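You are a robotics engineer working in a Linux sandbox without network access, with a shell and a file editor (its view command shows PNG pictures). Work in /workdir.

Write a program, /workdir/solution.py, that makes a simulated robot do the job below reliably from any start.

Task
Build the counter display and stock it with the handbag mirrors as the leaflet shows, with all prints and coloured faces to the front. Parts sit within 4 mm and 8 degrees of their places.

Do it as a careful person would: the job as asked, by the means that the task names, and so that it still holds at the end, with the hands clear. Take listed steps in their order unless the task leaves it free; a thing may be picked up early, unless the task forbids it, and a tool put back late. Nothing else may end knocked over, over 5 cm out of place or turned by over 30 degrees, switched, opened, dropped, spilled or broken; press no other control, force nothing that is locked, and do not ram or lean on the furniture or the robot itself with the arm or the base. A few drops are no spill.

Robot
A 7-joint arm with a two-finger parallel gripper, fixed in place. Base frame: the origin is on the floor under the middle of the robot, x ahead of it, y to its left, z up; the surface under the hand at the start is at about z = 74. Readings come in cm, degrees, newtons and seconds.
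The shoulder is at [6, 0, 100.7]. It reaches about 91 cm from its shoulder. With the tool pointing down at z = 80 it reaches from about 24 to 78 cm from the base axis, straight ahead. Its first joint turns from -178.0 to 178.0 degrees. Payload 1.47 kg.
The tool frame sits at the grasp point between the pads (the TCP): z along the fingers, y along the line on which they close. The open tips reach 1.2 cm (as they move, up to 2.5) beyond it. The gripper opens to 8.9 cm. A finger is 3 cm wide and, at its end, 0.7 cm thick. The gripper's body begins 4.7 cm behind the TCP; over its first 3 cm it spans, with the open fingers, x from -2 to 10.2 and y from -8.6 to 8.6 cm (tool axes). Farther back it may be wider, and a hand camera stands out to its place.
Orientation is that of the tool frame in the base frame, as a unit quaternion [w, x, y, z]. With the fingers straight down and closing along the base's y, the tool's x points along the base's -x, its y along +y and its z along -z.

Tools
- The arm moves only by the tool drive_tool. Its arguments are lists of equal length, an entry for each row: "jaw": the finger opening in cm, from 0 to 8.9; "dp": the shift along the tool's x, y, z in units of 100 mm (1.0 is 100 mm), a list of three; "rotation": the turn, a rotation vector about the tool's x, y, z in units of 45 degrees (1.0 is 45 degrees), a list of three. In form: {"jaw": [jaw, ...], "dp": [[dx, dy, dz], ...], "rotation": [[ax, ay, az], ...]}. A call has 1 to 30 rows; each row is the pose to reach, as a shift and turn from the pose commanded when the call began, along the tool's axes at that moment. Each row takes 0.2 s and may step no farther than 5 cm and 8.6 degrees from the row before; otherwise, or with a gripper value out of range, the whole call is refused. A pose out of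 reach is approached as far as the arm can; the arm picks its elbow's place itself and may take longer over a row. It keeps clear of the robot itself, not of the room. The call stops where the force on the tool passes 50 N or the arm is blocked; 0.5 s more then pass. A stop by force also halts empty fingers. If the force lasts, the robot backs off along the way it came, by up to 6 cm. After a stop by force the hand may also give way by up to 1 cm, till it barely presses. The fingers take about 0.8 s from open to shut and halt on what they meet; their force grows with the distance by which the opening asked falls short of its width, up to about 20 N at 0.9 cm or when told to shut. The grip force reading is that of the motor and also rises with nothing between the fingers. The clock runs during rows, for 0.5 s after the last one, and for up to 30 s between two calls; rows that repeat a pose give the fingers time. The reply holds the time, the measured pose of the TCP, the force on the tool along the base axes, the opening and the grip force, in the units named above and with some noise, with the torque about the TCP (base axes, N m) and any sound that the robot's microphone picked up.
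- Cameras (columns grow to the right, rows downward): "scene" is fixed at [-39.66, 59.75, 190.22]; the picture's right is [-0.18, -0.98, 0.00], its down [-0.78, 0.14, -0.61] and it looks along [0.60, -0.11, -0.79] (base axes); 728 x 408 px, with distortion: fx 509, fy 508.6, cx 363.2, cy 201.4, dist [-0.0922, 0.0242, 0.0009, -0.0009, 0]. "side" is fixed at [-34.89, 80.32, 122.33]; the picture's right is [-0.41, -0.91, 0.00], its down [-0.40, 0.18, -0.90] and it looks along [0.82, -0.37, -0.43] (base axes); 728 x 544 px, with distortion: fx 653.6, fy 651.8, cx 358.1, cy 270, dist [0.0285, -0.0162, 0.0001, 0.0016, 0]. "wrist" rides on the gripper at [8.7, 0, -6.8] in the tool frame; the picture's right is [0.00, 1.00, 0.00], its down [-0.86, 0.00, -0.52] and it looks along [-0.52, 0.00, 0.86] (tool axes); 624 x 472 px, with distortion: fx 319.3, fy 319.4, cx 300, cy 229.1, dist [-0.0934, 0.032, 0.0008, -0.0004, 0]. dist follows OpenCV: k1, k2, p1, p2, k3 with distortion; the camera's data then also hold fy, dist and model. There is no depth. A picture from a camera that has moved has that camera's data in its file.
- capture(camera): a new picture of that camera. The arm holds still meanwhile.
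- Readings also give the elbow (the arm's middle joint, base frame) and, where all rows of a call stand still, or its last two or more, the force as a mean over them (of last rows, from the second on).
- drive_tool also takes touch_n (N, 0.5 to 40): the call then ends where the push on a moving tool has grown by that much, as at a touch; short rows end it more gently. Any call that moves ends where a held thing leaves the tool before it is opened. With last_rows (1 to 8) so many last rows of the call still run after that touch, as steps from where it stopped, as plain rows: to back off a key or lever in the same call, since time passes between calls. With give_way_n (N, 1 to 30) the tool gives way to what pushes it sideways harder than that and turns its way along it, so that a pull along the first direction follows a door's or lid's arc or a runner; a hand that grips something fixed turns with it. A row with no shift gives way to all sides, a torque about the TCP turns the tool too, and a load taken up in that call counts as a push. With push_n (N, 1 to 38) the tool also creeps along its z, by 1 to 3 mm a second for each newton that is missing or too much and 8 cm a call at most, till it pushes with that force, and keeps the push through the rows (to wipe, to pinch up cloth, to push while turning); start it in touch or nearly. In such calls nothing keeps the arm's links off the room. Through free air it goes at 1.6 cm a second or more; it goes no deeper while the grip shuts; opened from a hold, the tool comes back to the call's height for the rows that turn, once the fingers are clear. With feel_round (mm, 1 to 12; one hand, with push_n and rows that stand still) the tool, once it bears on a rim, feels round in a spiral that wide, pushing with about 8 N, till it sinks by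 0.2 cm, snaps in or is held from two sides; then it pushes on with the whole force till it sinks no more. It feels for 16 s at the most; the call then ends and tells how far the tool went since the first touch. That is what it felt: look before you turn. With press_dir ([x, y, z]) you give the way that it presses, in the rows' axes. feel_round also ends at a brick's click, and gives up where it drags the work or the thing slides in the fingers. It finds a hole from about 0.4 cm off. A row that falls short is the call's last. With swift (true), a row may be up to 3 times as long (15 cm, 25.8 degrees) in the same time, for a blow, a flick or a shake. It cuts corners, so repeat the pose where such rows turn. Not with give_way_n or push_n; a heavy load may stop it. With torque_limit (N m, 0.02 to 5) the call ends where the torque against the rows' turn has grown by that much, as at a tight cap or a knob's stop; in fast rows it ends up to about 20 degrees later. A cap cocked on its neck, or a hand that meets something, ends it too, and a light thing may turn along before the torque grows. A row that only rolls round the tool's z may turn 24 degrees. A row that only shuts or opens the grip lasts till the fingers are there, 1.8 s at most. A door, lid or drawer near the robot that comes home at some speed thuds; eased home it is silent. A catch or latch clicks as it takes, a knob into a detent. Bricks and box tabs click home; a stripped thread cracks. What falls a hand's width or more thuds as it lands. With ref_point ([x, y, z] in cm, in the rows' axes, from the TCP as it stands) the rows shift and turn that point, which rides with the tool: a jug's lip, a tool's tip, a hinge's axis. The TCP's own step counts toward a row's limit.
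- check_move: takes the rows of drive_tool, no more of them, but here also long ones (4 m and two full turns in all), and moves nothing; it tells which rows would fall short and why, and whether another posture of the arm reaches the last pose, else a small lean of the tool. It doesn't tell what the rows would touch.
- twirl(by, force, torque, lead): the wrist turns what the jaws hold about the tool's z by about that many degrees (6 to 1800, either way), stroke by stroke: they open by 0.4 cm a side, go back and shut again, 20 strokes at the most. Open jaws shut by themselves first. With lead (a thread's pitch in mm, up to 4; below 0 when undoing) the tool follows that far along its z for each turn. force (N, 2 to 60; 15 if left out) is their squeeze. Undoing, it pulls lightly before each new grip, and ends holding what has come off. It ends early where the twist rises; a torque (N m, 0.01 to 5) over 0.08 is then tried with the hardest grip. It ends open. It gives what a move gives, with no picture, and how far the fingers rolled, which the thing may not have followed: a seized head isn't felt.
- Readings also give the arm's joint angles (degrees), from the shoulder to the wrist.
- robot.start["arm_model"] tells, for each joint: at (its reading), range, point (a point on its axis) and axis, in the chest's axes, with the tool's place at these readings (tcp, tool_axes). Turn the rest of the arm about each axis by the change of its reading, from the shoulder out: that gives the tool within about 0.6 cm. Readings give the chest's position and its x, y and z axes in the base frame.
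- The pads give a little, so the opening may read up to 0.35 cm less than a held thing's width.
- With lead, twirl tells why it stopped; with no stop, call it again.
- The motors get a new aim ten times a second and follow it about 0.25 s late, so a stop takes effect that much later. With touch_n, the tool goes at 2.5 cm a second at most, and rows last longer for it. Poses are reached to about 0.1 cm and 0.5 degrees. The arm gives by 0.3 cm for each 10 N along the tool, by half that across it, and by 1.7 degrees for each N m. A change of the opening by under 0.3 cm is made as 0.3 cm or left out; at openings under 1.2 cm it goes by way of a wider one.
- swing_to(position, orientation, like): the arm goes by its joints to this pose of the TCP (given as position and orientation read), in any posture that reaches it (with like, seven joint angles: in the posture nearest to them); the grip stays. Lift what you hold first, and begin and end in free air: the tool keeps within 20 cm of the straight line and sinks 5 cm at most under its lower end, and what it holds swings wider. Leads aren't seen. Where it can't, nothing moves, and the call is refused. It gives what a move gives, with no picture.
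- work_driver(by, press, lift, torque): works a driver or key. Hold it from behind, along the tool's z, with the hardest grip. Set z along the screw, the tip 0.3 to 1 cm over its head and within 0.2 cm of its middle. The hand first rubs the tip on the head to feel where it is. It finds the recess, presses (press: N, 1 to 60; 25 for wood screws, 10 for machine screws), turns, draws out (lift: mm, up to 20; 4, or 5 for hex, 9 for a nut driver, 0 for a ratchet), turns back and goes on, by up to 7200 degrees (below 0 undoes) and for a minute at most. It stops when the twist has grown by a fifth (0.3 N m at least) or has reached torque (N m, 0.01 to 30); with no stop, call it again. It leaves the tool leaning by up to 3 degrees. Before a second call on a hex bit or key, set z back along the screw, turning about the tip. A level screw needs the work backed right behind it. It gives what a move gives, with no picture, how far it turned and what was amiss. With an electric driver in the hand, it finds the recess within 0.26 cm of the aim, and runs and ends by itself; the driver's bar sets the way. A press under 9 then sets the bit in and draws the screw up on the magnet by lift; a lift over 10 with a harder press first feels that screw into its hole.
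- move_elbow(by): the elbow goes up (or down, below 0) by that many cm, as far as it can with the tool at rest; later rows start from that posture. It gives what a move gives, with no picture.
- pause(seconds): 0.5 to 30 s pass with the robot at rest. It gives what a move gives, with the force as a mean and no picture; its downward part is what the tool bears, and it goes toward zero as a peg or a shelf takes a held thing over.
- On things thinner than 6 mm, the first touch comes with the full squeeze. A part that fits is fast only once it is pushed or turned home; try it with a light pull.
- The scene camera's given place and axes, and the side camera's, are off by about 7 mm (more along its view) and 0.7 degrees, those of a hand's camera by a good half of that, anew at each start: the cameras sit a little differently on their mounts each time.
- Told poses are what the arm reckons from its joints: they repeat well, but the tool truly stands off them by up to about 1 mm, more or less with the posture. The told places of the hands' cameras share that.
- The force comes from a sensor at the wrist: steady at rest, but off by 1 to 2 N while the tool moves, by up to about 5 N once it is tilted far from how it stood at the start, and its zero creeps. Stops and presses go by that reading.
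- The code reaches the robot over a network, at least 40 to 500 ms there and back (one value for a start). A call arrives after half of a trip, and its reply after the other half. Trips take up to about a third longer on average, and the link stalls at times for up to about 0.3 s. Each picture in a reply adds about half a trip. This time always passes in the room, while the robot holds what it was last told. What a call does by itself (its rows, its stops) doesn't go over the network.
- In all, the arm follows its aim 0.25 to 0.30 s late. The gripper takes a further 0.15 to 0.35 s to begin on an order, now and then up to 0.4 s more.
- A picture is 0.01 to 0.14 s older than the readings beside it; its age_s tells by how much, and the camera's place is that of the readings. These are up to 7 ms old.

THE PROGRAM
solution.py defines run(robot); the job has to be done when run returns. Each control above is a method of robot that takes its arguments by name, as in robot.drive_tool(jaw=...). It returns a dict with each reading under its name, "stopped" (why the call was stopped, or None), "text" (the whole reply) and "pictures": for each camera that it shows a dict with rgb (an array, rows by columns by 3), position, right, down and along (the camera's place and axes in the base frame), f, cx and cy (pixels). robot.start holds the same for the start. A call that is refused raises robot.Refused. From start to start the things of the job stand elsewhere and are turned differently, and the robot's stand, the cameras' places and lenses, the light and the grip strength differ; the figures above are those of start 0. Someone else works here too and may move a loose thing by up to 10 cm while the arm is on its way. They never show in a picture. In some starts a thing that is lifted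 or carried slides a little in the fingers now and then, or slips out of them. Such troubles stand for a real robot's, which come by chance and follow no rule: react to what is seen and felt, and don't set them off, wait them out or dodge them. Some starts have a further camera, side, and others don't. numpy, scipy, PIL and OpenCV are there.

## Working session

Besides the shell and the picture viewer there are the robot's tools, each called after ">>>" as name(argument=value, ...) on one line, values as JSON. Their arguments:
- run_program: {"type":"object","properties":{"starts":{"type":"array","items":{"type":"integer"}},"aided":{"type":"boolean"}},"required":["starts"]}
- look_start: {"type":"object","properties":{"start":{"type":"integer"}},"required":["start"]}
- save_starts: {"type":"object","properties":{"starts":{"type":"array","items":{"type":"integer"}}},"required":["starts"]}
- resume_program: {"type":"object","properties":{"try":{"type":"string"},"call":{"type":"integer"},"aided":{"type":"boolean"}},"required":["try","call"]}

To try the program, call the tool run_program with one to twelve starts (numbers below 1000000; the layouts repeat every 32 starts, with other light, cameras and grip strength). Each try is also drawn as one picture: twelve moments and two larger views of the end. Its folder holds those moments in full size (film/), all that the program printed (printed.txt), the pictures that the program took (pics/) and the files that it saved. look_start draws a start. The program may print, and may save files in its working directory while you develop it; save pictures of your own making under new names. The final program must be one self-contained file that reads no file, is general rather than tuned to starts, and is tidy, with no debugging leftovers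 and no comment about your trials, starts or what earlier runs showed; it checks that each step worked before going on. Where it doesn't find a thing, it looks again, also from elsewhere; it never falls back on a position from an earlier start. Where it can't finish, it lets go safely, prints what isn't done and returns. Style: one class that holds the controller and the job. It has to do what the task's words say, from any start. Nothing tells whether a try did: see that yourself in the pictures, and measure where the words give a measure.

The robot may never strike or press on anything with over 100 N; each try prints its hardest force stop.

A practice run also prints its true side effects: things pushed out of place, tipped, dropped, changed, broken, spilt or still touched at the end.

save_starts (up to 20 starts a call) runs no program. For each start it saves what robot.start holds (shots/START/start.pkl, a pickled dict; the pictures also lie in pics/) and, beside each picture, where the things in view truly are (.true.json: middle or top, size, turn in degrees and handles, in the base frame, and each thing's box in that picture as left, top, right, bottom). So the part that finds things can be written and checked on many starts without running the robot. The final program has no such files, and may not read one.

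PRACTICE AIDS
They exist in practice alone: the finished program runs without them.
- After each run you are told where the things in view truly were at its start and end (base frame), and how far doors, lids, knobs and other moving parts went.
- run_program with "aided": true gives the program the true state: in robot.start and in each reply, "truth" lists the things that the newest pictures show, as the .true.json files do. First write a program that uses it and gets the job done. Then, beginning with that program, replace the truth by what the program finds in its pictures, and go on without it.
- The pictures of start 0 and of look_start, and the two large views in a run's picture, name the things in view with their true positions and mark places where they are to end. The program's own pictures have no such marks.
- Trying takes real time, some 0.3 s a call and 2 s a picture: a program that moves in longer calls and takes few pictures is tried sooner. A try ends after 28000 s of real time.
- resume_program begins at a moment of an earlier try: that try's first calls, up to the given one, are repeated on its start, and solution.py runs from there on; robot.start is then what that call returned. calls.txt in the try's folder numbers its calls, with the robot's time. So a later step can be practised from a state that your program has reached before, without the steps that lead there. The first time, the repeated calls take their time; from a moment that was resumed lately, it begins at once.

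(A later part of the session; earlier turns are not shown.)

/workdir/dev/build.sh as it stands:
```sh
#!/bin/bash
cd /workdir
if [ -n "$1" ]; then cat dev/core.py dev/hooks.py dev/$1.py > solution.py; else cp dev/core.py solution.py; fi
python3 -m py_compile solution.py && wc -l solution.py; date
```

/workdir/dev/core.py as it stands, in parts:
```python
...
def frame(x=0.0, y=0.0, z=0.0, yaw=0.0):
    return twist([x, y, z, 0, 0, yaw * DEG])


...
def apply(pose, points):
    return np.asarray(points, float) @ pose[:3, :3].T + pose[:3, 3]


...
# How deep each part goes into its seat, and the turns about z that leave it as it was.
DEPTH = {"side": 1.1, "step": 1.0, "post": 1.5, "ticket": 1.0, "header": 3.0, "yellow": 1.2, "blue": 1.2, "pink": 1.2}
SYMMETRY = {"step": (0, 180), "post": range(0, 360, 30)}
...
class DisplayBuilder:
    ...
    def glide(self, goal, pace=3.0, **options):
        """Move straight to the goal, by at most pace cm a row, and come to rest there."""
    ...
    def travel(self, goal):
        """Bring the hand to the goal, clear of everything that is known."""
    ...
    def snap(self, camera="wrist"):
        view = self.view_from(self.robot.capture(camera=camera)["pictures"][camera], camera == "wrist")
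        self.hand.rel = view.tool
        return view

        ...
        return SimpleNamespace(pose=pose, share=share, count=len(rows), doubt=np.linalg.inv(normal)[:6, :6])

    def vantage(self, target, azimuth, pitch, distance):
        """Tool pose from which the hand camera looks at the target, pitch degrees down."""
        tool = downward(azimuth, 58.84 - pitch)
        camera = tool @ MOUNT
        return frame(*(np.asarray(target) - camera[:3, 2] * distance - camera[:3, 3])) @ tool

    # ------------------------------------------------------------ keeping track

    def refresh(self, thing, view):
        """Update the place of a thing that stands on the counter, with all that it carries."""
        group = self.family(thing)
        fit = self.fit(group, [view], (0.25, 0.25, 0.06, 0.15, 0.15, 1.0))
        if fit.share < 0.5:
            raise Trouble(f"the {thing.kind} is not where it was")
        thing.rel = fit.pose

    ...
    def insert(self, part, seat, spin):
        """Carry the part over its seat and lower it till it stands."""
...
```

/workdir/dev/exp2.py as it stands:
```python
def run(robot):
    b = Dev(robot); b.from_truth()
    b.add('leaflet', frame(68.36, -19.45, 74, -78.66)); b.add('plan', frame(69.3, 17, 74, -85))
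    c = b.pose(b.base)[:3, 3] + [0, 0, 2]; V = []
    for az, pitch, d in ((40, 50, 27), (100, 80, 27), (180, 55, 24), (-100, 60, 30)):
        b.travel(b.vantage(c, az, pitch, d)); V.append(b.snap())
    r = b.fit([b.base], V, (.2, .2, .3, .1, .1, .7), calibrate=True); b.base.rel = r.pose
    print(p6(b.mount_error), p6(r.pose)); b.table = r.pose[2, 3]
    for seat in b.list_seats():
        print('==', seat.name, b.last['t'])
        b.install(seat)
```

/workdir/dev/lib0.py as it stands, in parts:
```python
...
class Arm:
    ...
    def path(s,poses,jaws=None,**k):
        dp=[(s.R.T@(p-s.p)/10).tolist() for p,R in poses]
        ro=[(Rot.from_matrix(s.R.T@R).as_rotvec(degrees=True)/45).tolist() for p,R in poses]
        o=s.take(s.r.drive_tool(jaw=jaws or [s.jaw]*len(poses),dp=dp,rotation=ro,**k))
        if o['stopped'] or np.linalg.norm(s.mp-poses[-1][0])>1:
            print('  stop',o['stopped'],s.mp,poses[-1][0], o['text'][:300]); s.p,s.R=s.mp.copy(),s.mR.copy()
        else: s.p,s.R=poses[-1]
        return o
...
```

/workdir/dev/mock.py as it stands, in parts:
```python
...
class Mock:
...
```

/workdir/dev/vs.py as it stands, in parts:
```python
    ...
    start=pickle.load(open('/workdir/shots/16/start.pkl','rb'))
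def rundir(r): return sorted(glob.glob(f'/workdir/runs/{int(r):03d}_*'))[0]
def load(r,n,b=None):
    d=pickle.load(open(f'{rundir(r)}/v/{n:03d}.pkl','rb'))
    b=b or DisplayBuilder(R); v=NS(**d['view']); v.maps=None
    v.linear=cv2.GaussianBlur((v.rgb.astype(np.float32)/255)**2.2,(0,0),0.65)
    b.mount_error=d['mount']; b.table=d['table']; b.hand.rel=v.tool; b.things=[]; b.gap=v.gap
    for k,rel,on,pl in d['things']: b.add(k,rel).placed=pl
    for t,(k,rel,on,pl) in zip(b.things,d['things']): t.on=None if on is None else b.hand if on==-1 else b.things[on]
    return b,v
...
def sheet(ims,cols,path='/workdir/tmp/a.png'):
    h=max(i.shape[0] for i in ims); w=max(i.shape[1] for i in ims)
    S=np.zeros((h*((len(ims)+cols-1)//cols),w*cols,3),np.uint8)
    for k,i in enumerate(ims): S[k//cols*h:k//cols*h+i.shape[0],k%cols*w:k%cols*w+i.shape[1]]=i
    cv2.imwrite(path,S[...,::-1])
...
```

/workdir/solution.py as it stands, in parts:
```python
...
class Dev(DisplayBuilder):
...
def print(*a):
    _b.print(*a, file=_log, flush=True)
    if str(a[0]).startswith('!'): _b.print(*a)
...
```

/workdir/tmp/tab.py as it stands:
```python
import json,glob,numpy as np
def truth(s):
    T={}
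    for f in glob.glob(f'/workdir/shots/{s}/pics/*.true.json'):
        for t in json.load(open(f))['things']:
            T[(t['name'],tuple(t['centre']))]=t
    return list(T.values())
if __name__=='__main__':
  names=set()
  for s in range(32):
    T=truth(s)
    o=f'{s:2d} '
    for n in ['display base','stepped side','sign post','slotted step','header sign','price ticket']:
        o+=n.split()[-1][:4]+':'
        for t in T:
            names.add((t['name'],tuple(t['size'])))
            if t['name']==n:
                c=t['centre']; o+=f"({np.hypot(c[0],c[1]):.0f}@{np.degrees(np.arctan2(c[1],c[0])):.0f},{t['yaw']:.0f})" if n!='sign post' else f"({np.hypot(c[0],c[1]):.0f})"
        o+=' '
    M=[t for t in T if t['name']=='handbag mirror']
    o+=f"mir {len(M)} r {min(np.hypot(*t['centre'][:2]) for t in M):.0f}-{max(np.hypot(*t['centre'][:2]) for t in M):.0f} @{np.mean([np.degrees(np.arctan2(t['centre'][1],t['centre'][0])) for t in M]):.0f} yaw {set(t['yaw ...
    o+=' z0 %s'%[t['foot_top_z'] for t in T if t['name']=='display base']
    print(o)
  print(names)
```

```bash
cd /workdir && grep "==\|seated\|touch_n': 3" runs/013_start16/log.txt | cut -c1-110 | paste - - - | sed 's/glide 0.1 {.touch_n.: 3}//' | cut -c1-190; grep "\*+0" runs/013_start16/log.txt | awk 'NR%4<=0 || NR%4==3' | cut -c8-100 | head -40
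```

```text
== left side 19.2	      err [0.01, 0.01, 1.39, -0.13, 0.22, -0.33] F [-0.3 -0.2  0.6]	     glide 0.1 {'touch_n': 3} err [-0.0, -0.0, 0.55, -0.16, 0.1, -0.28] F [-0.3 -0.1  0.1]
     seated [0.01, 0.0, 0.04, -0.17, 0.09, -0.27]	== right side 61.4	      err [0.01, -0.01, 1.36, 0.19, -0.13, 0.0] F [ 0.  -0.4 -0.8]
      err [-0.01, 0.03, 0.62, 0.05, 0.02, 0.02] F [-0.4 -0.4 -0.1]	     seated [-0.02, 0.03, 0.12, 0.07, 0.02, -0.04]	== bottom step 104.8
      err [-0.01, 0.02, 0.52, -0.28, 0.07, 0.15] F [-0.5 -0.3  0.5]	     seated [-0.02, 0.02, 0.02, -0.12, 0.09, 0.03]	== middle step 139.9
      err [0.05, -0.02, 0.51, -0.13, 0.01, -0.0] F [-0.2 -0.6 -0.5]	     seated [0.05, -0.02, 0.01, -0.08, 0.03, -0.03]	== top step 172.1
      err [0.03, 0.01, 0.46, -0.08, 0.06, -0.09] F [-0.4 -0.4  0. ]	     seated [0.03, 0.01, -0.04, -0.05, 0.08, -0.1]	== left post 203.1
      err [-0.02, -0.02, 0.6, 0.04, 0.02, 0.1] F [-0.3 -0.5  0.7]	     seated [-0.0, 0.01, 0.1, 0.03, 0.04, 0.1]	== right post 241.7
      err [-0.02, 0.03, 0.64, 0.05, 0.1, 0.11] F [-0.4 -0.4  0.3]	     seated [-0.01, -0.05, 0.14, -0.07, -0.05, 0.14]	== price ticket 274.4
      err [-0.02, 0.0, 1.27, 0.09, 0.05, -0.08] F [-0.1 -0.4 -0.1]	     glide 0.1 {'touch_n': 3} err [0.0, -0.02, 1.32, 0.09, 0.05, -0.08] F [-0.4 -0.3 -0.3]	     glide 0.1 {'touch_n': 3} er
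      err [0.07, 0.0, 1.45, 0.06, -0.05, -0.11] F [-0.3 -0.2  0.4]	     glide 0.1 {'touch_n': 3} err [0.06, 0.05, 1.42, 0.18, -0.17, 0.09] F [-0.3 -0.2  0.1]	     glide 0.1 {'touch_n': 3} er
     seated [-0.11, -0.03, 0.05, 0.07, -0.03, -0.05]	== header sign 336.4	      err [0.01, 0.05, 0.54, -0.09, -0.14, -0.26] F [-0.1 -0.4  0.2]
     seated [0.03, 0.06, 0.04, -0.08, -0.15, -0.19]	== pink mirror of the top row 375.2	      err [0.04, 0.05, 0.48, 0.15, -0.21, -0.08] F [-0.3 -0.5  0.6]
     seated [0.04, 0.06, -0.02, 0.15, -0.21, -0.08]	== yellow mirror of the top row 417.2	      err [0.04, 0.02, 0.56, -0.16, 0.1, -0.26] F [-0.3 -0.6  0.5]
     seated [0.04, 0.03, 0.06, 0.35, -0.22, -0.22]	== blue mirror of the top row 459.1	      err [0.03, 0.02, 0.52, 0.08, -0.12, -0.21] F [-0.2 -0.6  0.6]
     seated [0.03, 0.02, 0.02, 0.08, -0.12, -0.21]	== blue mirror of the middle row 501.6	      err [0.05, -0.0, 0.51, 0.27, -0.04, -0.01] F [ 0.1 -0.4  0.5]
     seated [0.05, -0.0, 0.01, 0.27, -0.04, -0.01]	== pink mirror of the middle row 544.5	      err [0.04, 0.01, 0.49, -0.04, 0.2, 0.19] F [ 0.3 -0.6  0.9]
     seated [0.03, 0.0, -0.01, -0.04, 0.2, 0.19]	== yellow mirror of the middle row 587.5	      err [0.07, 0.02, 0.43, 0.02, -0.11, 0.14] F [-0.1 -0.7  0.8]
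     seated [0.06, 0.01, -0.07, 0.02, -0.11, 0.14]	== yellow mirror of the bottom row 630.8	      err [0.04, 0.02, 0.5, -0.09, -0.14, 0.1] F [ 0.1 -0.5  0.8]
     seated [0.06, 0.02, -0.0, -0.1, 0.01, 0.16]	== blue mirror of the bottom row 673.2	      err [0.04, -0.0, 0.5, 0.09, -0.1, -0.2] F [ 0.1 -0.7  1. ]
     seated [0.05, 0.01, -0.0, 0.13, -0.09, -0.19]	== pink mirror of the bottom row 716.1	      err [0.04, 0.02, 0.5, -0.14, 0.13, -0.02] F [ 0.1 -0.5  0.8]
     seated [0.04, 0.03, -0.0, -0.19, 0.09, -0.2]		
side*+0 v[7] share 0.88 n 66 d [-0.05, 0.04, -0.0, 0.05, 0.05, 0.11] sd [0.02, 0.02, 0.01, 0.
side*+0 v[7] share 0.87 n 65 d [-0.2, 0.04, 0.24, 0.12, 1.05, 0.24] sd [0.04, 0.03, 0.06, 0.0
side*+0 v[12] share 0.89 n 66 d [-0.02, 0.04, 0.01, 0.02, -0.16, 0.1] sd [0.01, 0.02, 0.01, 0
side*+0 v[12] share 0.86 n 66 d [-0.18, 0.04, 0.22, 0.09, 0.55, 0.35] sd [0.05, 0.03, 0.06, 0
side*+0 v[14] share 0.88 n 66 d [-0.02, 0.04, 0.0, 0.04, -0.16, 0.11] sd [0.01, 0.02, 0.01, 0
side*+0 v[14] share 0.87 n 66 d [-0.17, 0.03, 0.21, 0.1, 0.52, 0.37] sd [0.04, 0.03, 0.05, 0.
step*+0 v[19] share 0.62 n 166 d [-0.02, 0.04, -0.01, -0.0, -0.17, 0.32] sd [0.01, 0.01, 0.01
step*+0 v[19] share 0.63 n 166 d [-0.01, 0.03, -0.01, -0.46, -0.18, 0.23] sd [0.02, 0.01, 0.0
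step*+0 v[24] share 0.62 n 166 d [-0.02, 0.03, -0.01, -0.08, -0.12, 0.09] sd [0.01, 0.0, 0.01
step*+0 v[24] share 0.62 n 166 d [-0.02, 0.03, -0.01, -0.28, -0.12, 0.1] sd [0.02, 0.01, 0.01
step*+0 v[29] share 0.64 n 162 d [-0.01, 0.03, -0.01, -0.16, -0.19, 0.07] sd [0.01, 0.0, 0.01
step*+0 v[29] share 0.64 n 162 d [-0.0, 0.03, -0.02, -0.39, -0.19, 0.07] sd [0.02, 0.01, 0.01
post*+0 v[34] share 0.84 n 78 d [0.04, 0.03, 0.0, 0.15, -0.12, -0.0] sd [0.02, 0.0, 0.01, 0.0
post*+0 v[34] share 0.88 n 78 d [0.28, 0.04, -0.2, 0.17, -0.86, 0.03] sd [0.07, 0.01, 0.06, 0
post*+0 v[39] share 0.83 n 81 d [0.0, 0.06, -0.0, 0.38, -0.04, 0.01] sd [0.02, 0.0, 0.01, 0.0
post*+0 v[39] share 0.89 n 80 d [0.29, 0.04, -0.17, 0.28, -1.01, 0.03] sd [0.06, 0.01, 0.05, 
ticket*+0 v[44] share 0.90 n 89 d [-0.08, 0.03, -0.01, 0.23, 0.06, 0.48] sd [0.02, 0.01, 0.01
ticket*+0 v[44] share 0.91 n 93 d [0.29, 0.03, -0.26, 0.1, 4.16, 0.09] sd [0.04, 0.01, 0.11, 
ticket*+0 v[46] share 0.85 n 90 d [-0.08, 0.04, -0.01, 0.27, 0.02, 0.02] sd [0.02, 0.01, 0.01
ticket*+0 v[46] share 0.89 n 94 d [0.27, 0.03, -0.23, 0.15, 4.03, 0.05] sd [0.04, 0.01, 0.11,
ticket*+0 v[48] share 0.91 n 89 d [-0.07, 0.03, -0.01, 0.33, 0.06, 0.48] sd [0.02, 0.01, 0.01
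ticket*+0 v[48] share 0.91 n 92 d [0.23, 0.03, -0.35, 0.15, 2.17, 0.15] sd [0.06, 0.01, 0.06,
header*+0 v[53] share 0.92 n 34 d [-0.0, 0.04, -0.0, 0.03, 0.02, 0.24] sd [0.01, 0.01, 0.01, 
header*+0 v[53] share 0.95 n 54 d [-0.04, 0.02, -0.07, 0.47, -1.4, 0.36] sd [0.01, 0.01, 0.03
pink*+0 v[58] share 0.69 n 90 d [0.08, 0.03, 0.0, 0.04, 0.15, -0.16] sd [0.01, 0.01, 0.01, 0.
pink*+0 v[58] share 0.72 n 89 d [0.34, -0.03, -0.3, 0.39, -0.62, -0.52] sd [0.03, 0.01, 0.03,
yellow*+0 v[63] share 0.76 n 97 d [0.06, 0.02, -0.0, -0.28, 0.26, -0.04] sd [0.01, 0.01, 0.01
yellow*+0 v[63] share 0.79 n 96 d [0.28, -0.01, -0.27, 0.33, -0.41, -0.18] sd [0.02, 0.01, 0.
blue*+0 v[68] share 0.51 n 87 d [0.03, 0.05, -0.0, 0.33, 0.11, -0.26] sd [0.01, 0.01, 0.01, 0
blue*+0 v[68] share 0.70 n 88 d [0.16, 0.07, -0.18, -0.15, 0.9, -0.8] sd [0.04, 0.01, 0.04, 0
blue*+0 v[73] share 0.67 n 87 d [0.04, 0.04, -0.01, 0.48, 0.29, -0.21] sd [0.01, 0.01, 0.01, 
blue*+0 v[73] share 0.71 n 86 d [0.17, 0.01, -0.19, -0.52, 0.41, -0.73] sd [0.04, 0.01, 0.04,
pink*+0 v[78] share 0.62 n 89 d [0.01, -0.0, -0.0, -0.12, -0.05, 0.21] sd [0.01, 0.01, 0.01, 
pink*+0 v[78] share 0.59 n 89 d [0.36, 0.05, -0.44, -0.64, -1.27, 0.35] sd [0.04, 0.01, 0.03,
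yellow*+0 v[83] share 0.79 n 95 d [0.01, 0.05, -0.01, -0.05, -0.08, 0.04] sd [0.01, 0.01, 0.0
yellow*+0 v[83] share 0.79 n 94 d [0.33, -0.0, -0.36, -1.6, -1.52, -0.89] sd [0.03, 0.01, 0.0
yellow*+0 v[88] share 0.79 n 95 d [0.05, 0.06, -0.0, 0.05, -0.04, -0.01] sd [0.01, 0.01, 0.01
yellow*+0 v[88] share 0.78 n 94 d [0.19, 0.0, -0.16, -1.01, -0.75, -0.56] sd [0.03, 0.01, 0.0
blue*+0 v[93] share 0.76 n 87 d [0.05, 0.04, -0.0, -0.08, 0.24, -0.06] sd [0.01, 0.01, 0.01, 
blue*+0 v[93] share 0.76 n 87 d [0.02, 0.04, 0.03, -0.16, 0.62, -0.07] sd [0.03, 0.01, 0.03, 
```

View /workdir/runs/013_start16/film.png

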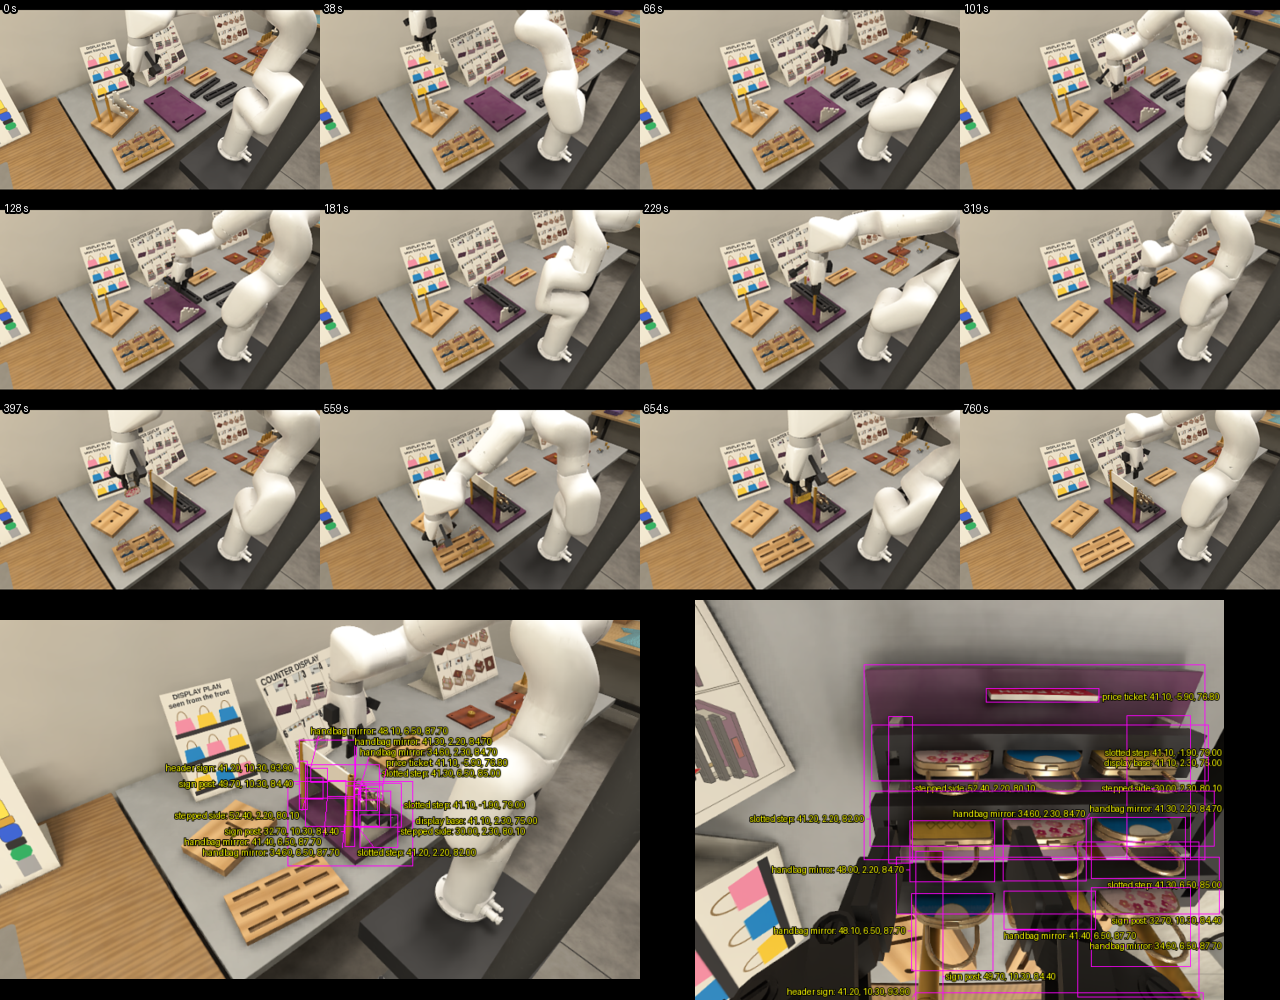

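```bash
cd /workdir
python3 - <<'E'
import sys; sys.path.insert(0,'tmp')
from tab import truth
import numpy as np
for s in range(32):
    T=truth(s); g=lambda n:[t for t in T if t['name']==n]
    h=g('header sign'); b=g('display base')[0]; k=g('price ticket')
    P=lambda t:f"{np.hypot(t['centre'][0]-6,t['centre'][1]):.0f}@{np.degrees(np.arctan2(t['centre'][1],t['centre'][0]-6)):.0f}/{t['yaw']:.0f}"
    print(s,'B',P(b),b['foot_top_z'][0],'H',[(P(t),t['foot_top_z'][0]) for t in h],'T',[P(t) for t in k])
E
python3 - <<'E'
s=open('/workdir/dev/core.py').read()
s=s.replace('"post": 1.5,','"post": 1.4,')
s=s.replace('''    # ------------------------------------------------------------ keeping track
''','''    # ------------------------------------------------------------ finding things

    def overview(self, azimuths, radius=47.0):
        """Pictures from high above the counter, in these directions from the shoulder."""
        views = []
        for azimuth in azimuths:
            spot = apply(frame(*self.shoulder[:2], self.table, azimuth), [radius + 9, 0, 0])
            self.travel(self.vantage(spot, azimuth + 180, 100, 52))
            views.append(self.snap())
        return views

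    # ------------------------------------------------------------ keeping track
''')
open('/workdir/dev/core.py','w').write(s)
open('/workdir/dev/exp4.py','w').write('''def run(robot):
    b = Dev(robot)
    b.glide(frame(z=10) @ b.aim)
    b.overview((-55, -25, 5, 35, 65, 95))
''')
E
dev/build.sh exp4; cd tmp/mk; python3 -c "
import sys; sys.path[:0]=['/workdir','/workdir/dev']
import solution as S, mock
m=mock.Mock(16); S.run(m); print(m.T[:3,3], m.q/S.DEG, m.t)"
```

```text
0 B 54@45/113 74.0 H [('72@21/-51', 74.5)] T ['68@20/-51']
1 B 51@51/36 74.0 H [('72@36/141', 74.0)] T ['67@19/-48']
2 B 49@42/54 74.0 H [('79@18/131', 74.0)] T ['66@12/-49']
3 B 38@-23/-91 74.0 H [('53@-13/-96', 74.0)] T ['64@-46/-94']
4 B 48@38/-49 74.0 H [('77@20/-53', 74.0)] T ['66@13/-45']
5 B 36@-17/89 74.0 H [('77@-32/-95', 74.0)] T ['62@-40/-90']
6 B 47@-11/-171 74.0 H [('79@-39/107', 74.0)] T ['62@-39/-92']
7 B 45@-13/-84 74.0 H [('79@-39/86', 74.0)] T ['61@-40/-90']
8 B 48@48/21 74.0 H [('70@26/-51', 74.0)] T ['63@15/-48']
9 B 38@-18/-94 74.0 H [('56@-10/82', 74.0)] T ['68@-43/-79']
10 B 36@-17/-83 74.0 H [('73@-31/-97', 74.0)] T ['62@-38/-91']
11 B 52@42/-110 74.0 H [('78@20/-56', 74.0)] T ['70@12/-45']
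12 B 43@3/163 74.0 H [('62@-32/-93', 74.5)] T ['58@-34/-93']
13 B 48@-13/-6 74.0 H [('74@-34/-106', 74.0)] T ['66@-42/-86']
14 B 45@-1/-15 74.0 H [('66@-23/105', 74.0)] T ['60@-35/-90']
15 B 46@4/5 74.0 H [('61@-25/-87', 74.5)] T ['57@-27/-87']
16 B 35@4/0 74.0 H [('57@-17/-88', 74.0)] T ['53@-35/-89']
17 B 58@36/-137 74.0 H [('73@19/-36', 74.0)] T ['68@9/-43']
18 B 55@40/-43 74.0 H [('74@20/-50', 74.5)] T ['69@19/-50']
19 B 53@45/-37 74.0 H [('75@26/145', 74.0)] T ['65@20/-47']
20 B 37@-2/88 74.0 H [('67@-25/101', 74.0)] T ['61@-32/-84']
21 B 44@1/-29 74.0 H [('65@-24/-83', 74.0)] T ['56@-37/-78']
22 B 46@15/-6 74.0 H [('63@-18/87', 74.0)] T ['54@-27/-82']
23 B 40@8/-10 74.0 H [('61@-24/102', 74.0)] T ['48@-25/-94']
24 B 58@50/55 74.0 H [('71@27/-30', 74.5)] T ['67@25/-30']
25 B 51@41/30 74.0 H [('71@34/135', 74.0)] T ['72@11/-7']
26 B 56@49/-137 74.0 H [('69@28/-45', 74.5)] T ['64@27/-45']
27 B 53@7/87 74.0 H [('66@-17/-87', 74.0)] T ['54@-26/-82']
28 B 38@6/-92 74.0 H [('64@-21/90', 74.0)] T ['53@-26/-84']
29 B 55@57/-49 74.0 H [('69@26/-41', 74.0)] T ['57@29/-45']
30 B 43@-15/92 74.0 H [('65@-32/-85', 74.0)] T ['59@-44/-91']
31 B 53@42/131 74.0 H [('75@19/138', 74.0)] T ['63@16/-43']
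972 solution.py
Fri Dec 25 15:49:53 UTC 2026
[  2.102  44.8   114.353] [ 94.573 -34.207   0.345 136.898   0.385  36.144  -0.272] 23.733154128658995
```

>>> run_program(starts=[1,3,6,9,11,18,23,25,27,29])

```text
start 1: the program ran to its end; ended at 24 s after 18 calls; force stops 0; side effects: none; picture: runs/014_start1/film.png
truly, at the start (base frame, cm): display base middle [37.9, 40.0, 75.0], turned 36.0 degrees; stepped side middle [24.2, 67.0, 80.4], turned -46.0 degrees; sign post middle [19.6, 70.2, 84.3], turned 134.0 degrees; stepped side middle [27.7, 63.4, 80.4], turned -46.0 degrees; sign post middle [20.9, 75.8, 84.3], turned 134.0 degrees; slotted step middle [50.2, 9.9, 74.9], turned -46.0 degrees; slotted step middle [54.5, 14.9, 74.9], turned -44.0 degrees; slotted step middle [61.7, 19.5, 74.9], turned -50.0 degrees; header sign middle [64.6, 41.9, 76.7], turned 141.0 degrees; price ticket middle [69.0, 22.2, 76.5], turned -48.0 degrees; handbag mirror middle [3.0, 56.6, 77.6], turned -37.0 degrees; handbag mirror middle [5.5, 60.0, 77.6], turned -37.0 degrees; handbag mirror middle [8.1, 63.3, 77.6], turned -37.0 degrees; handbag mirror middle [11.5, 55.4, 77.6], turned -37.0 degrees; handbag mirror middle [14.0, 58.8, 77.6], turned -37.0 degrees; handbag mirror middle [9.0, 52.1, 77.6], turned -37.0 degrees
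truly, at the end (base frame, cm): display base middle [37.9, 40.0, 75.0], turned 36.0 degrees; stepped side middle [24.2, 67.0, 80.4], turned -46.0 degrees; sign post middle [19.6, 70.2, 84.3], turned 134.0 degrees; stepped side middle [27.7, 63.4, 80.4], turned -46.0 degrees; sign post middle [20.9, 75.8, 84.3], turned 134.0 degrees; slotted step middle [50.2, 9.9, 74.9], turned -46.0 degrees; slotted step middle [54.5, 14.9, 74.9], turned -44.0 degrees; slotted step middle [61.7, 19.5, 74.9], turned -50.0 degrees; header sign middle [64.6, 41.9, 76.7], turned 141.0 degrees; price ticket middle [69.0, 22.2, 76.5], turned -48.0 degrees; handbag mirror middle [3.0, 56.6, 77.6], turned -37.0 degrees; handbag mirror middle [5.5, 60.0, 77.6], turned -37.0 degrees; handbag mirror middle [8.1, 63.3, 77.6], turned -37.0 degrees; handbag mirror middle [11.5, 55.4, 77.6], turned -37.0 degrees; handbag mirror middle [14.0, 58.8, 77.6], turned -37.0 degrees; handbag mirror middle [9.0, 52.1, 77.6], turned -37.0 degrees

start 3: the program ran to its end; ended at 28 s after 18 calls; force stops 0; side effects: none; picture: runs/014_start3/film.png
truly, at the start (base frame, cm): display base middle [41.2, -14.9, 75.0], turned -91.0 degrees; stepped side middle [56.9, 16.3, 80.4], turned -72.0 degrees; sign post middle [54.3, 21.2, 84.3], turned 108.0 degrees; stepped side middle [58.5, 11.5, 80.4], turned -72.0 degrees; sign post middle [57.9, 25.7, 84.3], turned 108.0 degrees; slotted step middle [28.6, -43.2, 74.9], turned 92.0 degrees; slotted step middle [34.8, -44.5, 74.9], turned -92.0 degrees; slotted step middle [40.9, -50.6, 74.9], turned 88.0 degrees; header sign middle [57.5, -11.5, 76.7], turned -96.0 degrees; price ticket middle [50.7, -46.3, 76.5], turned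 -94.0 degrees; handbag mirror middle [29.9, 22.7, 77.6], turned -93.0 degrees; handbag mirror middle [34.1, 22.4, 77.6], turned -93.0 degrees; handbag mirror middle [38.3, 22.2, 77.6], turned -93.0 degrees; handbag mirror middle [33.7, 14.9, 77.6], turned -93.0 degrees; handbag mirror middle [37.9, 14.7, 77.6], turned -93.0 degrees; handbag mirror middle [29.5, 15.2, 77.6], turned -93.0 degrees
truly, at the end (base frame, cm): display base middle [41.2, -14.9, 75.0], turned -91.0 degrees; stepped side middle [56.9, 16.3, 80.4], turned -72.0 degrees; sign post middle [54.3, 21.2, 84.3], turned 108.0 degrees; stepped side middle [58.5, 11.5, 80.4], turned -72.0 degrees; sign post middle [57.9, 25.7, 84.3], turned 108.0 degrees; slotted step middle [28.6, -43.2, 74.9], turned 92.0 degrees; slotted step middle [34.8, -44.5, 74.9], turned -92.0 degrees; slotted step middle [40.9, -50.6, 74.9], turned 88.0 degrees; header sign middle [57.5, -11.5, 76.7], turned -96.0 degrees; price ticket middle [50.7, -46.3, 76.5], turned -94.0 degrees; handbag mirror middle [29.9, 22.7, 77.6], turned -93.0 degrees; handbag mirror middle [34.1, 22.4, 77.6], turned -93.0 degrees; handbag mirror middle [38.3, 22.2, 77.6], turned -93.0 degrees; handbag mirror middle [33.7, 14.9, 77.6], turned -93.0 degrees; handbag mirror middle [37.9, 14.7, 77.6], turned -93.0 degrees; handbag mirror middle [29.5, 15.2, 77.6], turned -93.0 degrees

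start 6: the program ran to its end; ended at 22 s after 18 calls; force stops 0; side effects: none; picture: runs/014_start6/film.png
truly, at the start (base frame, cm): display base middle [51.8, -9.3, 75.0], turned -171.0 degrees; stepped side middle [59.5, 18.1, 80.4], turned -59.0 degrees; sign post middle [55.8, 22.2, 84.3], turned 121.0 degrees; stepped side middle [62.0, 13.8, 80.4], turned -59.0 degrees; sign post middle [58.2, 27.5, 84.3], turned 121.0 degrees; slotted step middle [31.9, -51.2, 74.9], turned 100.0 degrees; slotted step middle [40.9, -39.7, 74.9], turned -91.0 degrees; slotted step middle [47.4, -41.0, 74.9], turned -91.0 degrees; header sign middle [67.0, -49.6, 76.7], turned 107.0 degrees; price ticket middle [53.5, -39.1, 76.5], turned -92.0 degrees; handbag mirror middle [31.5, 27.8, 77.6], turned -88.0 degrees; handbag mirror middle [35.7, 27.9, 77.6], turned -88.0 degrees; handbag mirror middle [39.9, 28.1, 77.6], turned -88.0 degrees; handbag mirror middle [36.0, 20.4, 77.6], turned -88.0 degrees; handbag mirror middle [40.2, 20.6, 77.6], turned -88.0 degrees; handbag mirror middle [31.8, 20.3, 77.6], turned -88.0 degrees
truly, at the end (base frame, cm): display base middle [51.8, -9.3, 75.0], turned -171.0 degrees; stepped side middle [59.5, 18.1, 80.4], turned -59.0 degrees; sign post middle [55.8, 22.2, 84.3], turned 121.0 degrees; stepped side middle [62.0, 13.8, 80.4], turned -59.0 degrees; sign post middle [58.2, 27.5, 84.3], turned 121.0 degrees; slotted step middle [31.9, -51.2, 74.9], turned 100.0 degrees; slotted step middle [40.9, -39.7, 74.9], turned -91.0 degrees; slotted step middle [47.4, -41.0, 74.9], turned -91.0 degrees; header sign middle [67.0, -49.6, 76.7], turned 107.0 degrees; price ticket middle [53.5, -39.1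, 76.5], turned -92.0 degrees; handbag mirror middle [31.5, 27.8, 77.6], turned -88.0 degrees; handbag mirror middle [35.7, 27.9, 77.6], turned -88.0 degrees; handbag mirror middle [39.9, 28.1, 77.6], turned -88.0 degrees; handbag mirror middle [36.0, 20.4, 77.6], turned -88.0 degrees; handbag mirror middle [40.2, 20.6, 77.6], turned -88.0 degrees; handbag mirror middle [31.8, 20.3, 77.6], turned -88.0 degrees

start 9: the program ran to its end; ended at 21 s after 16 calls; force stops 0; side effects: none; picture: runs/014_start9/film.png
truly, at the start (base frame, cm): display base middle [42.0, -11.5, 75.0], turned -94.0 degrees; stepped side middle [53.1, 17.8, 80.4], turned -83.0 degrees; sign post middle [51.5, 23.2, 84.3], turned 97.0 degrees; stepped side middle [53.7, 12.9, 80.4], turned -83.0 degrees; sign post middle [55.9, 26.9, 84.3], turned 97.0 degrees; slotted step middle [25.5, -43.6, 74.9], turned -88.0 degrees; slotted step middle [33.7, -46.8, 74.9], turned -80.0 degrees; slotted step middle [45.4, -47.8, 74.9], turned -99.0 degrees; header sign middle [60.6, -10.0, 76.7], turned 82.0 degrees; price ticket middle [55.3, -46.4, 76.5], turned -79.0 degrees; handbag mirror middle [30.7, 24.8, 77.6], turned -85.0 degrees; handbag mirror middle [34.8, 25.1, 77.6], turned -85.0 degrees; handbag mirror middle [39.0, 25.5, 77.6], turned -85.0 degrees; handbag mirror middle [35.5, 17.6, 77.6], turned -85.0 degrees; handbag mirror middle [39.7, 18.0, 77.6], turned -85.0 degrees; handbag mirror middle [31.3, 17.3, 77.6], turned -85.0 degrees
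truly, at the end (base frame, cm): display base middle [42.0, -11.5, 75.0], turned -94.0 degrees; stepped side middle [53.1, 17.8, 80.4], turned -83.0 degrees; sign post middle [51.5, 23.2, 84.3], turned 97.0 degrees; stepped side middle [53.7, 12.9, 80.4], turned -83.0 degrees; sign post middle [55.9, 26.9, 84.3], turned 97.0 degrees; slotted step middle [25.5, -43.6, 74.9], turned -88.0 degrees; slotted step middle [33.7, -46.8, 74.9], turned -80.0 degrees; slotted step middle [45.4, -47.8, 74.9], turned -99.0 degrees; header sign middle [60.6, -10.0, 76.7], turned 82.0 degrees; price ticket middle [55.3, -46.4, 76.5], turned -79.0 degrees; handbag mirror middle [30.7, 24.8, 77.6], turned -85.0 degrees; handbag mirror middle [34.8, 25.1, 77.6], turned -85.0 degrees; handbag mirror middle [39.0, 25.5, 77.6], turned -85.0 degrees; handbag mirror middle [35.5, 17.6, 77.6], turned -85.0 degrees; handbag mirror middle [39.7, 18.0, 77.6], turned -85.0 degrees; handbag mirror middle [31.3, 17.3, 77.6], turned -85.0 degrees

start 11: the program ran to its end; ended at 25 s after 18 calls; force stops 0; side effects: none; picture: runs/014_start11/film.png
truly, at the start (base frame, cm): display base middle [45.2, 34.7, 75.0], turned -110.0 degrees; stepped side middle [31.5, 61.5, 80.4], turned -41.0 degrees; sign post middle [26.7, 64.3, 84.3], turned 139.0 degrees; stepped side middle [35.2, 58.2, 80.4], turned -41.0 degrees; sign post middle [27.4, 70.0, 84.3], turned 139.0 degrees; slotted step middle [58.8, -2.1, 74.9], turned -43.0 degrees; slotted step middle [62.7, 3.2, 74.9], turned -43.0 degrees; slotted step middle [67.5, 11.1, 74.9], turned -48.0 degrees; header sign middle [78.9, 26.9, 76.7], turned -56.0 degrees; price ticket middle [74.7, 14.8, 76.5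], turned -45.0 degrees; handbag mirror middle [9.2, 49.5, 77.6], turned -43.0 degrees; handbag mirror middle [12.1, 52.5, 77.6], turned -43.0 degrees; handbag mirror middle [14.9, 55.6, 77.6], turned -43.0 degrees; handbag mirror middle [17.6, 47.5, 77.6], turned -43.0 degrees; handbag mirror middle [20.4, 50.5, 77.6], turned -43.0 degrees; handbag mirror middle [14.7, 44.4, 77.6], turned -43.0 degrees
truly, at the end (base frame, cm): display base middle [45.2, 34.7, 75.0], turned -110.0 degrees; stepped side middle [31.5, 61.5, 80.4], turned -41.0 degrees; sign post middle [26.7, 64.3, 84.3], turned 139.0 degrees; stepped side middle [35.2, 58.2, 80.4], turned -41.0 degrees; sign post middle [27.4, 70.0, 84.3], turned 139.0 degrees; slotted step middle [58.8, -2.1, 74.9], turned -43.0 degrees; slotted step middle [62.7, 3.2, 74.9], turned -43.0 degrees; slotted step middle [67.5, 11.1, 74.9], turned -48.0 degrees; header sign middle [78.9, 26.9, 76.7], turned -56.0 degrees; price ticket middle [74.7, 14.8, 76.5], turned -45.0 degrees; handbag mirror middle [9.2, 49.5, 77.6], turned -43.0 degrees; handbag mirror middle [12.1, 52.5, 77.6], turned -43.0 degrees; handbag mirror middle [14.9, 55.6, 77.6], turned -43.0 degrees; handbag mirror middle [17.6, 47.5, 77.6], turned -43.0 degrees; handbag mirror middle [20.4, 50.5, 77.6], turned -43.0 degrees; handbag mirror middle [14.7, 44.4, 77.6], turned -43.0 degrees

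start 18: the program ran to its end; ended at 24 s after 18 calls; force stops 0; side effects: none; picture: runs/014_start18/film.png
truly, at the start (base frame, cm): display base middle [47.8, 35.5, 75.0], turned -43.0 degrees; stepped side middle [30.8, 60.6, 80.4], turned -26.0 degrees; sign post middle [25.4, 62.1, 84.3], turned 154.0 degrees; stepped side middle [35.3, 58.4, 80.4], turned -26.0 degrees; sign post middle [24.6, 67.8, 84.3], turned 154.0 degrees; slotted step middle [41.4, 11.7, 74.9], turned -52.0 degrees; slotted step middle [58.8, 4.4, 74.9], turned -42.0 degrees; slotted step middle [66.9, 10.7, 74.9], turned -38.0 degrees; header sign middle [75.2, 25.1, 77.2], turned -50.0 degrees; price ticket middle [71.6, 22.1, 76.5], turned -50.0 degrees; handbag mirror middle [8.0, 48.5, 77.6], turned -57.0 degrees; handbag mirror middle [11.5, 50.8, 77.6], turned -57.0 degrees; handbag mirror middle [15.0, 53.1, 77.6], turned -57.0 degrees; handbag mirror middle [15.6, 44.5, 77.6], turned -57.0 degrees; handbag mirror middle [19.1, 46.9, 77.6], turned -57.0 degrees; handbag mirror middle [12.1, 42.2, 77.6], turned -57.0 degrees
truly, at the end (base frame, cm): display base middle [47.8, 35.5, 75.0], turned -43.0 degrees; stepped side middle [30.8, 60.6, 80.4], turned -26.0 degrees; sign post middle [25.4, 62.1, 84.3], turned 154.0 degrees; stepped side middle [35.3, 58.4, 80.4], turned -26.0 degrees; sign post middle [24.6, 67.8, 84.3], turned 154.0 degrees; slotted step middle [41.4, 11.7, 74.9], turned -52.0 degrees; slotted step middle [58.8, 4.4, 74.9], turned -42.0 degrees; slotted step middle [66.9, 10.7, 74.9], turned -38.0 degrees; header sign middle [75.2, 25.1, 77.2], turned -50.0 degrees; price ticket middle [71.6, 22.1, 76.5], turned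 -50.0 degrees; handbag mirror middle [8.0, 48.5, 77.6], turned -57.0 degrees; handbag mirror middle [11.5, 50.8, 77.6], turned -57.0 degrees; handbag mirror middle [15.0, 53.1, 77.6], turned -57.0 degrees; handbag mirror middle [15.6, 44.5, 77.6], turned -57.0 degrees; handbag mirror middle [19.1, 46.9, 77.6], turned -57.0 degrees; handbag mirror middle [12.1, 42.2, 77.6], turned -57.0 degrees

start 23: the program ran to its end; ended at 28 s after 17 calls; force stops 0; side effects: none; picture: runs/014_start23/film.png
truly, at the start (base frame, cm): display base middle [45.7, 5.3, 75.0], turned -10.0 degrees; stepped side middle [58.0, 32.6, 80.4], turned -97.0 degrees; sign post middle [57.6, 38.2, 84.3], turned 83.0 degrees; stepped side middle [57.4, 27.7, 80.4], turned -97.0 degrees; sign post middle [62.7, 40.8, 84.3], turned 83.0 degrees; slotted step middle [25.6, -17.2, 74.9], turned 93.0 degrees; slotted step middle [34.2, -28.5, 74.9], turned -90.0 degrees; slotted step middle [40.7, -26.1, 74.9], turned -89.0 degrees; header sign middle [61.6, -25.2, 76.7], turned 102.0 degrees; price ticket middle [49.3, -20.5, 76.5], turned -94.0 degrees; handbag mirror middle [27.8, 42.4, 77.6], turned -87.0 degrees; handbag mirror middle [32.0, 42.7, 77.6], turned -87.0 degrees; handbag mirror middle [36.2, 42.9, 77.6], turned -87.0 degrees; handbag mirror middle [32.4, 35.2, 77.6], turned -87.0 degrees; handbag mirror middle [36.6, 35.5, 77.6], turned -87.0 degrees; handbag mirror middle [28.2, 35.0, 77.6], turned -87.0 degrees
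truly, at the end (base frame, cm): display base middle [45.7, 5.3, 75.0], turned -10.0 degrees; stepped side middle [58.0, 32.6, 80.4], turned -97.0 degrees; sign post middle [57.6, 38.2, 84.3], turned 83.0 degrees; stepped side middle [57.4, 27.7, 80.4], turned -97.0 degrees; sign post middle [62.7, 40.8, 84.3], turned 83.0 degrees; slotted step middle [25.6, -17.2, 74.9], turned 93.0 degrees; slotted step middle [34.2, -28.5, 74.9], turned -90.0 degrees; slotted step middle [40.7, -26.1, 74.9], turned -89.0 degrees; header sign middle [61.6, -25.2, 76.7], turned 102.0 degrees; price ticket middle [49.3, -20.5, 76.5], turned -94.0 degrees; handbag mirror middle [27.8, 42.4, 77.6], turned -87.0 degrees; handbag mirror middle [32.0, 42.7, 77.6], turned -87.0 degrees; handbag mirror middle [36.2, 42.9, 77.6], turned -87.0 degrees; handbag mirror middle [32.4, 35.2, 77.6], turned -87.0 degrees; handbag mirror middle [36.6, 35.5, 77.6], turned -87.0 degrees; handbag mirror middle [28.2, 35.0, 77.6], turned -87.0 degrees

start 25: the program ran to its end; ended at 21 s after 17 calls; force stops 0; side effects: none; picture: runs/014_start25/film.png
truly, at the start (base frame, cm): display base middle [44.3, 33.6, 75.0], turned 30.0 degrees; stepped side middle [32.6, 58.5, 80.4], turned -65.0 degrees; sign post middle [29.4, 63.1, 84.3], turned 115.0 degrees; stepped side middle [34.7, 54.0, 80.4], turned -65.0 degrees; sign post middle [32.4, 68.0, 84.3], turned 115.0 degrees; slotted step middle [52.0, 0.5, 74.9], turned -46.0 degrees; slotted step middle [62.3, 1.7, 74.9], turned -46.0 degrees; slotted step middle [63.8, 9.3, 74.9], turned -40.0 degrees; header sign middle [64.5, 39.7, 76.7], turned 135.0 degrees; price ticket middle [77.1, 14.0, 76.5], turned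 -7.0 degrees; handbag mirror middle [9.5, 48.0, 77.6], turned -39.0 degrees; handbag mirror middle [12.1, 51.2, 77.6], turned -39.0 degrees; handbag mirror middle [14.8, 54.5, 77.6], turned -39.0 degrees; handbag mirror middle [17.9, 46.5, 77.6], turned -39.0 degrees; handbag mirror middle [20.6, 49.7, 77.6], turned -39.0 degrees; handbag mirror middle [15.3, 43.2, 77.6], turned -39.0 degrees
truly, at the end (base frame, cm): display base middle [44.3, 33.6, 75.0], turned 30.0 degrees; stepped side middle [32.6, 58.5, 80.4], turned -65.0 degrees; sign post middle [29.4, 63.1, 84.3], turned 115.0 degrees; stepped side middle [34.7, 54.0, 80.4], turned -65.0 degrees; sign post middle [32.4, 68.0, 84.3], turned 115.0 degrees; slotted step middle [52.0, 0.5, 74.9], turned -46.0 degrees; slotted step middle [62.3, 1.7, 74.9], turned -46.0 degrees; slotted step middle [63.8, 9.3, 74.9], turned -40.0 degrees; header sign middle [64.5, 39.7, 76.7], turned 135.0 degrees; price ticket middle [77.1, 14.0, 76.5], turned -7.0 degrees; handbag mirror middle [9.5, 48.0, 77.6], turned -39.0 degrees; handbag mirror middle [12.1, 51.2, 77.6], turned -39.0 degrees; handbag mirror middle [14.8, 54.5, 77.6], turned -39.0 degrees; handbag mirror middle [17.9, 46.5, 77.6], turned -39.0 degrees; handbag mirror middle [20.6, 49.7, 77.6], turned -39.0 degrees; handbag mirror middle [15.3, 43.2, 77.6], turned -39.0 degrees

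start 27: the program ran to its end; ended at 22 s after 17 calls; force stops 0; side effects: none; picture: runs/014_start27/film.png
truly, at the start (base frame, cm): display base middle [58.4, 6.6, 75.0], turned 87.0 degrees; stepped side middle [57.2, 37.2, 80.4], turned -110.0 degrees; sign post middle [58.2, 42.7, 84.3], turned 70.0 degrees; stepped side middle [55.5, 32.5, 80.4], turned -110.0 degrees; sign post middle [63.8, 44.1, 84.3], turned 70.0 degrees; slotted step middle [32.9, -28.2, 74.9], turned -93.0 degrees; slotted step middle [39.1, -25.5, 74.9], turned -91.0 degrees; slotted step middle [46.2, -27.0, 74.9], turned -85.0 degrees; header sign middle [68.6, -19.7, 76.7], turned -87.0 degrees; price ticket middle [54.9, -23.7, 76.5], turned -82.0 degrees; handbag mirror middle [34.0, 40.7, 77.6], turned -89.0 degrees; handbag mirror middle [38.2, 40.7, 77.6], turned -89.0 degrees; handbag mirror middle [42.4, 40.8, 77.6], turned -89.0 degrees; handbag mirror middle [38.3, 33.2, 77.6], turned -89.0 degrees; handbag mirror middle [42.5, 33.3, 77.6], turned -89.0 degrees; handbag mirror middle [34.1, 33.2, 77.6], turned -89.0 degrees
truly, at the end (base frame, cm): display base middle [58.4, 6.6, 75.0], turned 87.0 degrees; stepped side middle [57.2, 37.2, 80.4], turned -110.0 degrees; sign post middle [58.2, 42.7, 84.3], turned 70.0 degrees; stepped side middle [55.5, 32.5, 80.4], turned -110.0 degrees; sign post middle [63.8, 44.1, 84.3], turned 70.0 degrees; slotted step middle [32.9, -28.2, 74.9], turned -93.0 degrees; slotted step middle [39.1, -25.5, 74.9], turned -91.0 degrees; slotted step middle [46.2, -27.0, 74.9], turned -85.0 degrees; header sign middle [68.6, -19.7, 76.7], turned -87.0 degrees; price ticket middle [54.9, -23.7, 76.5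], turned -82.0 degrees; handbag mirror middle [34.0, 40.7, 77.6], turned -89.0 degrees; handbag mirror middle [38.2, 40.7, 77.6], turned -89.0 degrees; handbag mirror middle [42.4, 40.8, 77.6], turned -89.0 degrees; handbag mirror middle [38.3, 33.2, 77.6], turned -89.0 degrees; handbag mirror middle [42.5, 33.3, 77.6], turned -89.0 degrees; handbag mirror middle [34.1, 33.2, 77.6], turned -89.0 degrees

start 29: the program ran to its end; ended at 20 s after 17 calls; force stops 0; side effects: none; picture: runs/014_start29/film.png
truly, at the start (base frame, cm): display base middle [36.5, 46.2, 75.0], turned -49.0 degrees; stepped side middle [21.9, 66.6, 80.4], turned -47.0 degrees; sign post middle [17.4, 69.9, 84.3], turned 133.0 degrees; stepped side middle [25.3, 62.9, 80.4], turned -47.0 degrees; sign post middle [18.8, 75.5, 84.3], turned 133.0 degrees; slotted step middle [42.8, 4.0, 74.9], turned -45.0 degrees; slotted step middle [53.4, 9.1, 74.9], turned -42.0 degrees; slotted step middle [57.4, 15.8, 74.9], turned -47.0 degrees; header sign middle [68.3, 29.8, 76.7], turned -41.0 degrees; price ticket middle [55.6, 27.5, 76.5], turned -45.0 degrees; handbag mirror middle [-6.1, 58.9, 77.6], turned -49.0 degrees; handbag mirror middle [-2.9, 61.7, 77.6], turned -49.0 degrees; handbag mirror middle [0.3, 64.4, 77.6], turned -49.0 degrees; handbag mirror middle [2.0, 56.0, 77.6], turned -49.0 degrees; handbag mirror middle [5.2, 58.7, 77.6], turned -49.0 degrees; handbag mirror middle [-1.2, 53.2, 77.6], turned -49.0 degrees
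truly, at the end (base frame, cm): display base middle [36.5, 46.2, 75.0], turned -49.0 degrees; stepped side middle [21.9, 66.6, 80.4], turned -47.0 degrees; sign post middle [17.4, 69.9, 84.3], turned 133.0 degrees; stepped side middle [25.3, 62.9, 80.4], turned -47.0 degrees; sign post middle [18.8, 75.5, 84.3], turned 133.0 degrees; slotted step middle [42.8, 4.0, 74.9], turned -45.0 degrees; slotted step middle [53.4, 9.1, 74.9], turned -42.0 degrees; slotted step middle [57.4, 15.8, 74.9], turned -47.0 degrees; header sign middle [68.3, 29.8, 76.7], turned -41.0 degrees; price ticket middle [55.6, 27.5, 76.5], turned -45.0 degrees; handbag mirror middle [-6.1, 58.9, 77.6], turned -49.0 degrees; handbag mirror middle [-2.9, 61.7, 77.6], turned -49.0 degrees; handbag mirror middle [0.3, 64.4, 77.6], turned -49.0 degrees; handbag mirror middle [2.0, 56.0, 77.6], turned -49.0 degrees; handbag mirror middle [5.2, 58.7, 77.6], turned -49.0 degrees; handbag mirror middle [-1.2, 53.2, 77.6], turned -49.0 degrees
```

```bash
cd /workdir
python3 - <<'E'
s=open('/workdir/dev/vs.py').read()
s=s.replace("def rundir(r): return sorted(glob.glob(f'/workdir/runs/{int(r):03d}_*'))[0]","""def rundir(r):
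    r=str(r).split('_'); return sorted(glob.glob(f'/workdir/runs/{int(r[0]):03d}_start'+(r[1] if len(r)>1 else '*')))[0]""")
open('/workdir/dev/vs.py','w').write(s)
import sys; sys.path.insert(0,'/workdir/dev')
from vs import *
ims=[load('14_6',n)[1].rgb for n in range(4)]+[load('14_25',n)[1].rgb for n in (2,3,4,5)]+[load(f'14_{s}',n)[1].rgb for s,n in ((3,1),(11,3),(18,3),(27,2))]
sheet([cv2.resize(i,None,fx=.72,fy=.72,interpolation=cv2.INTER_AREA) for i in ims],4)
E
```

```text
(no output)
```

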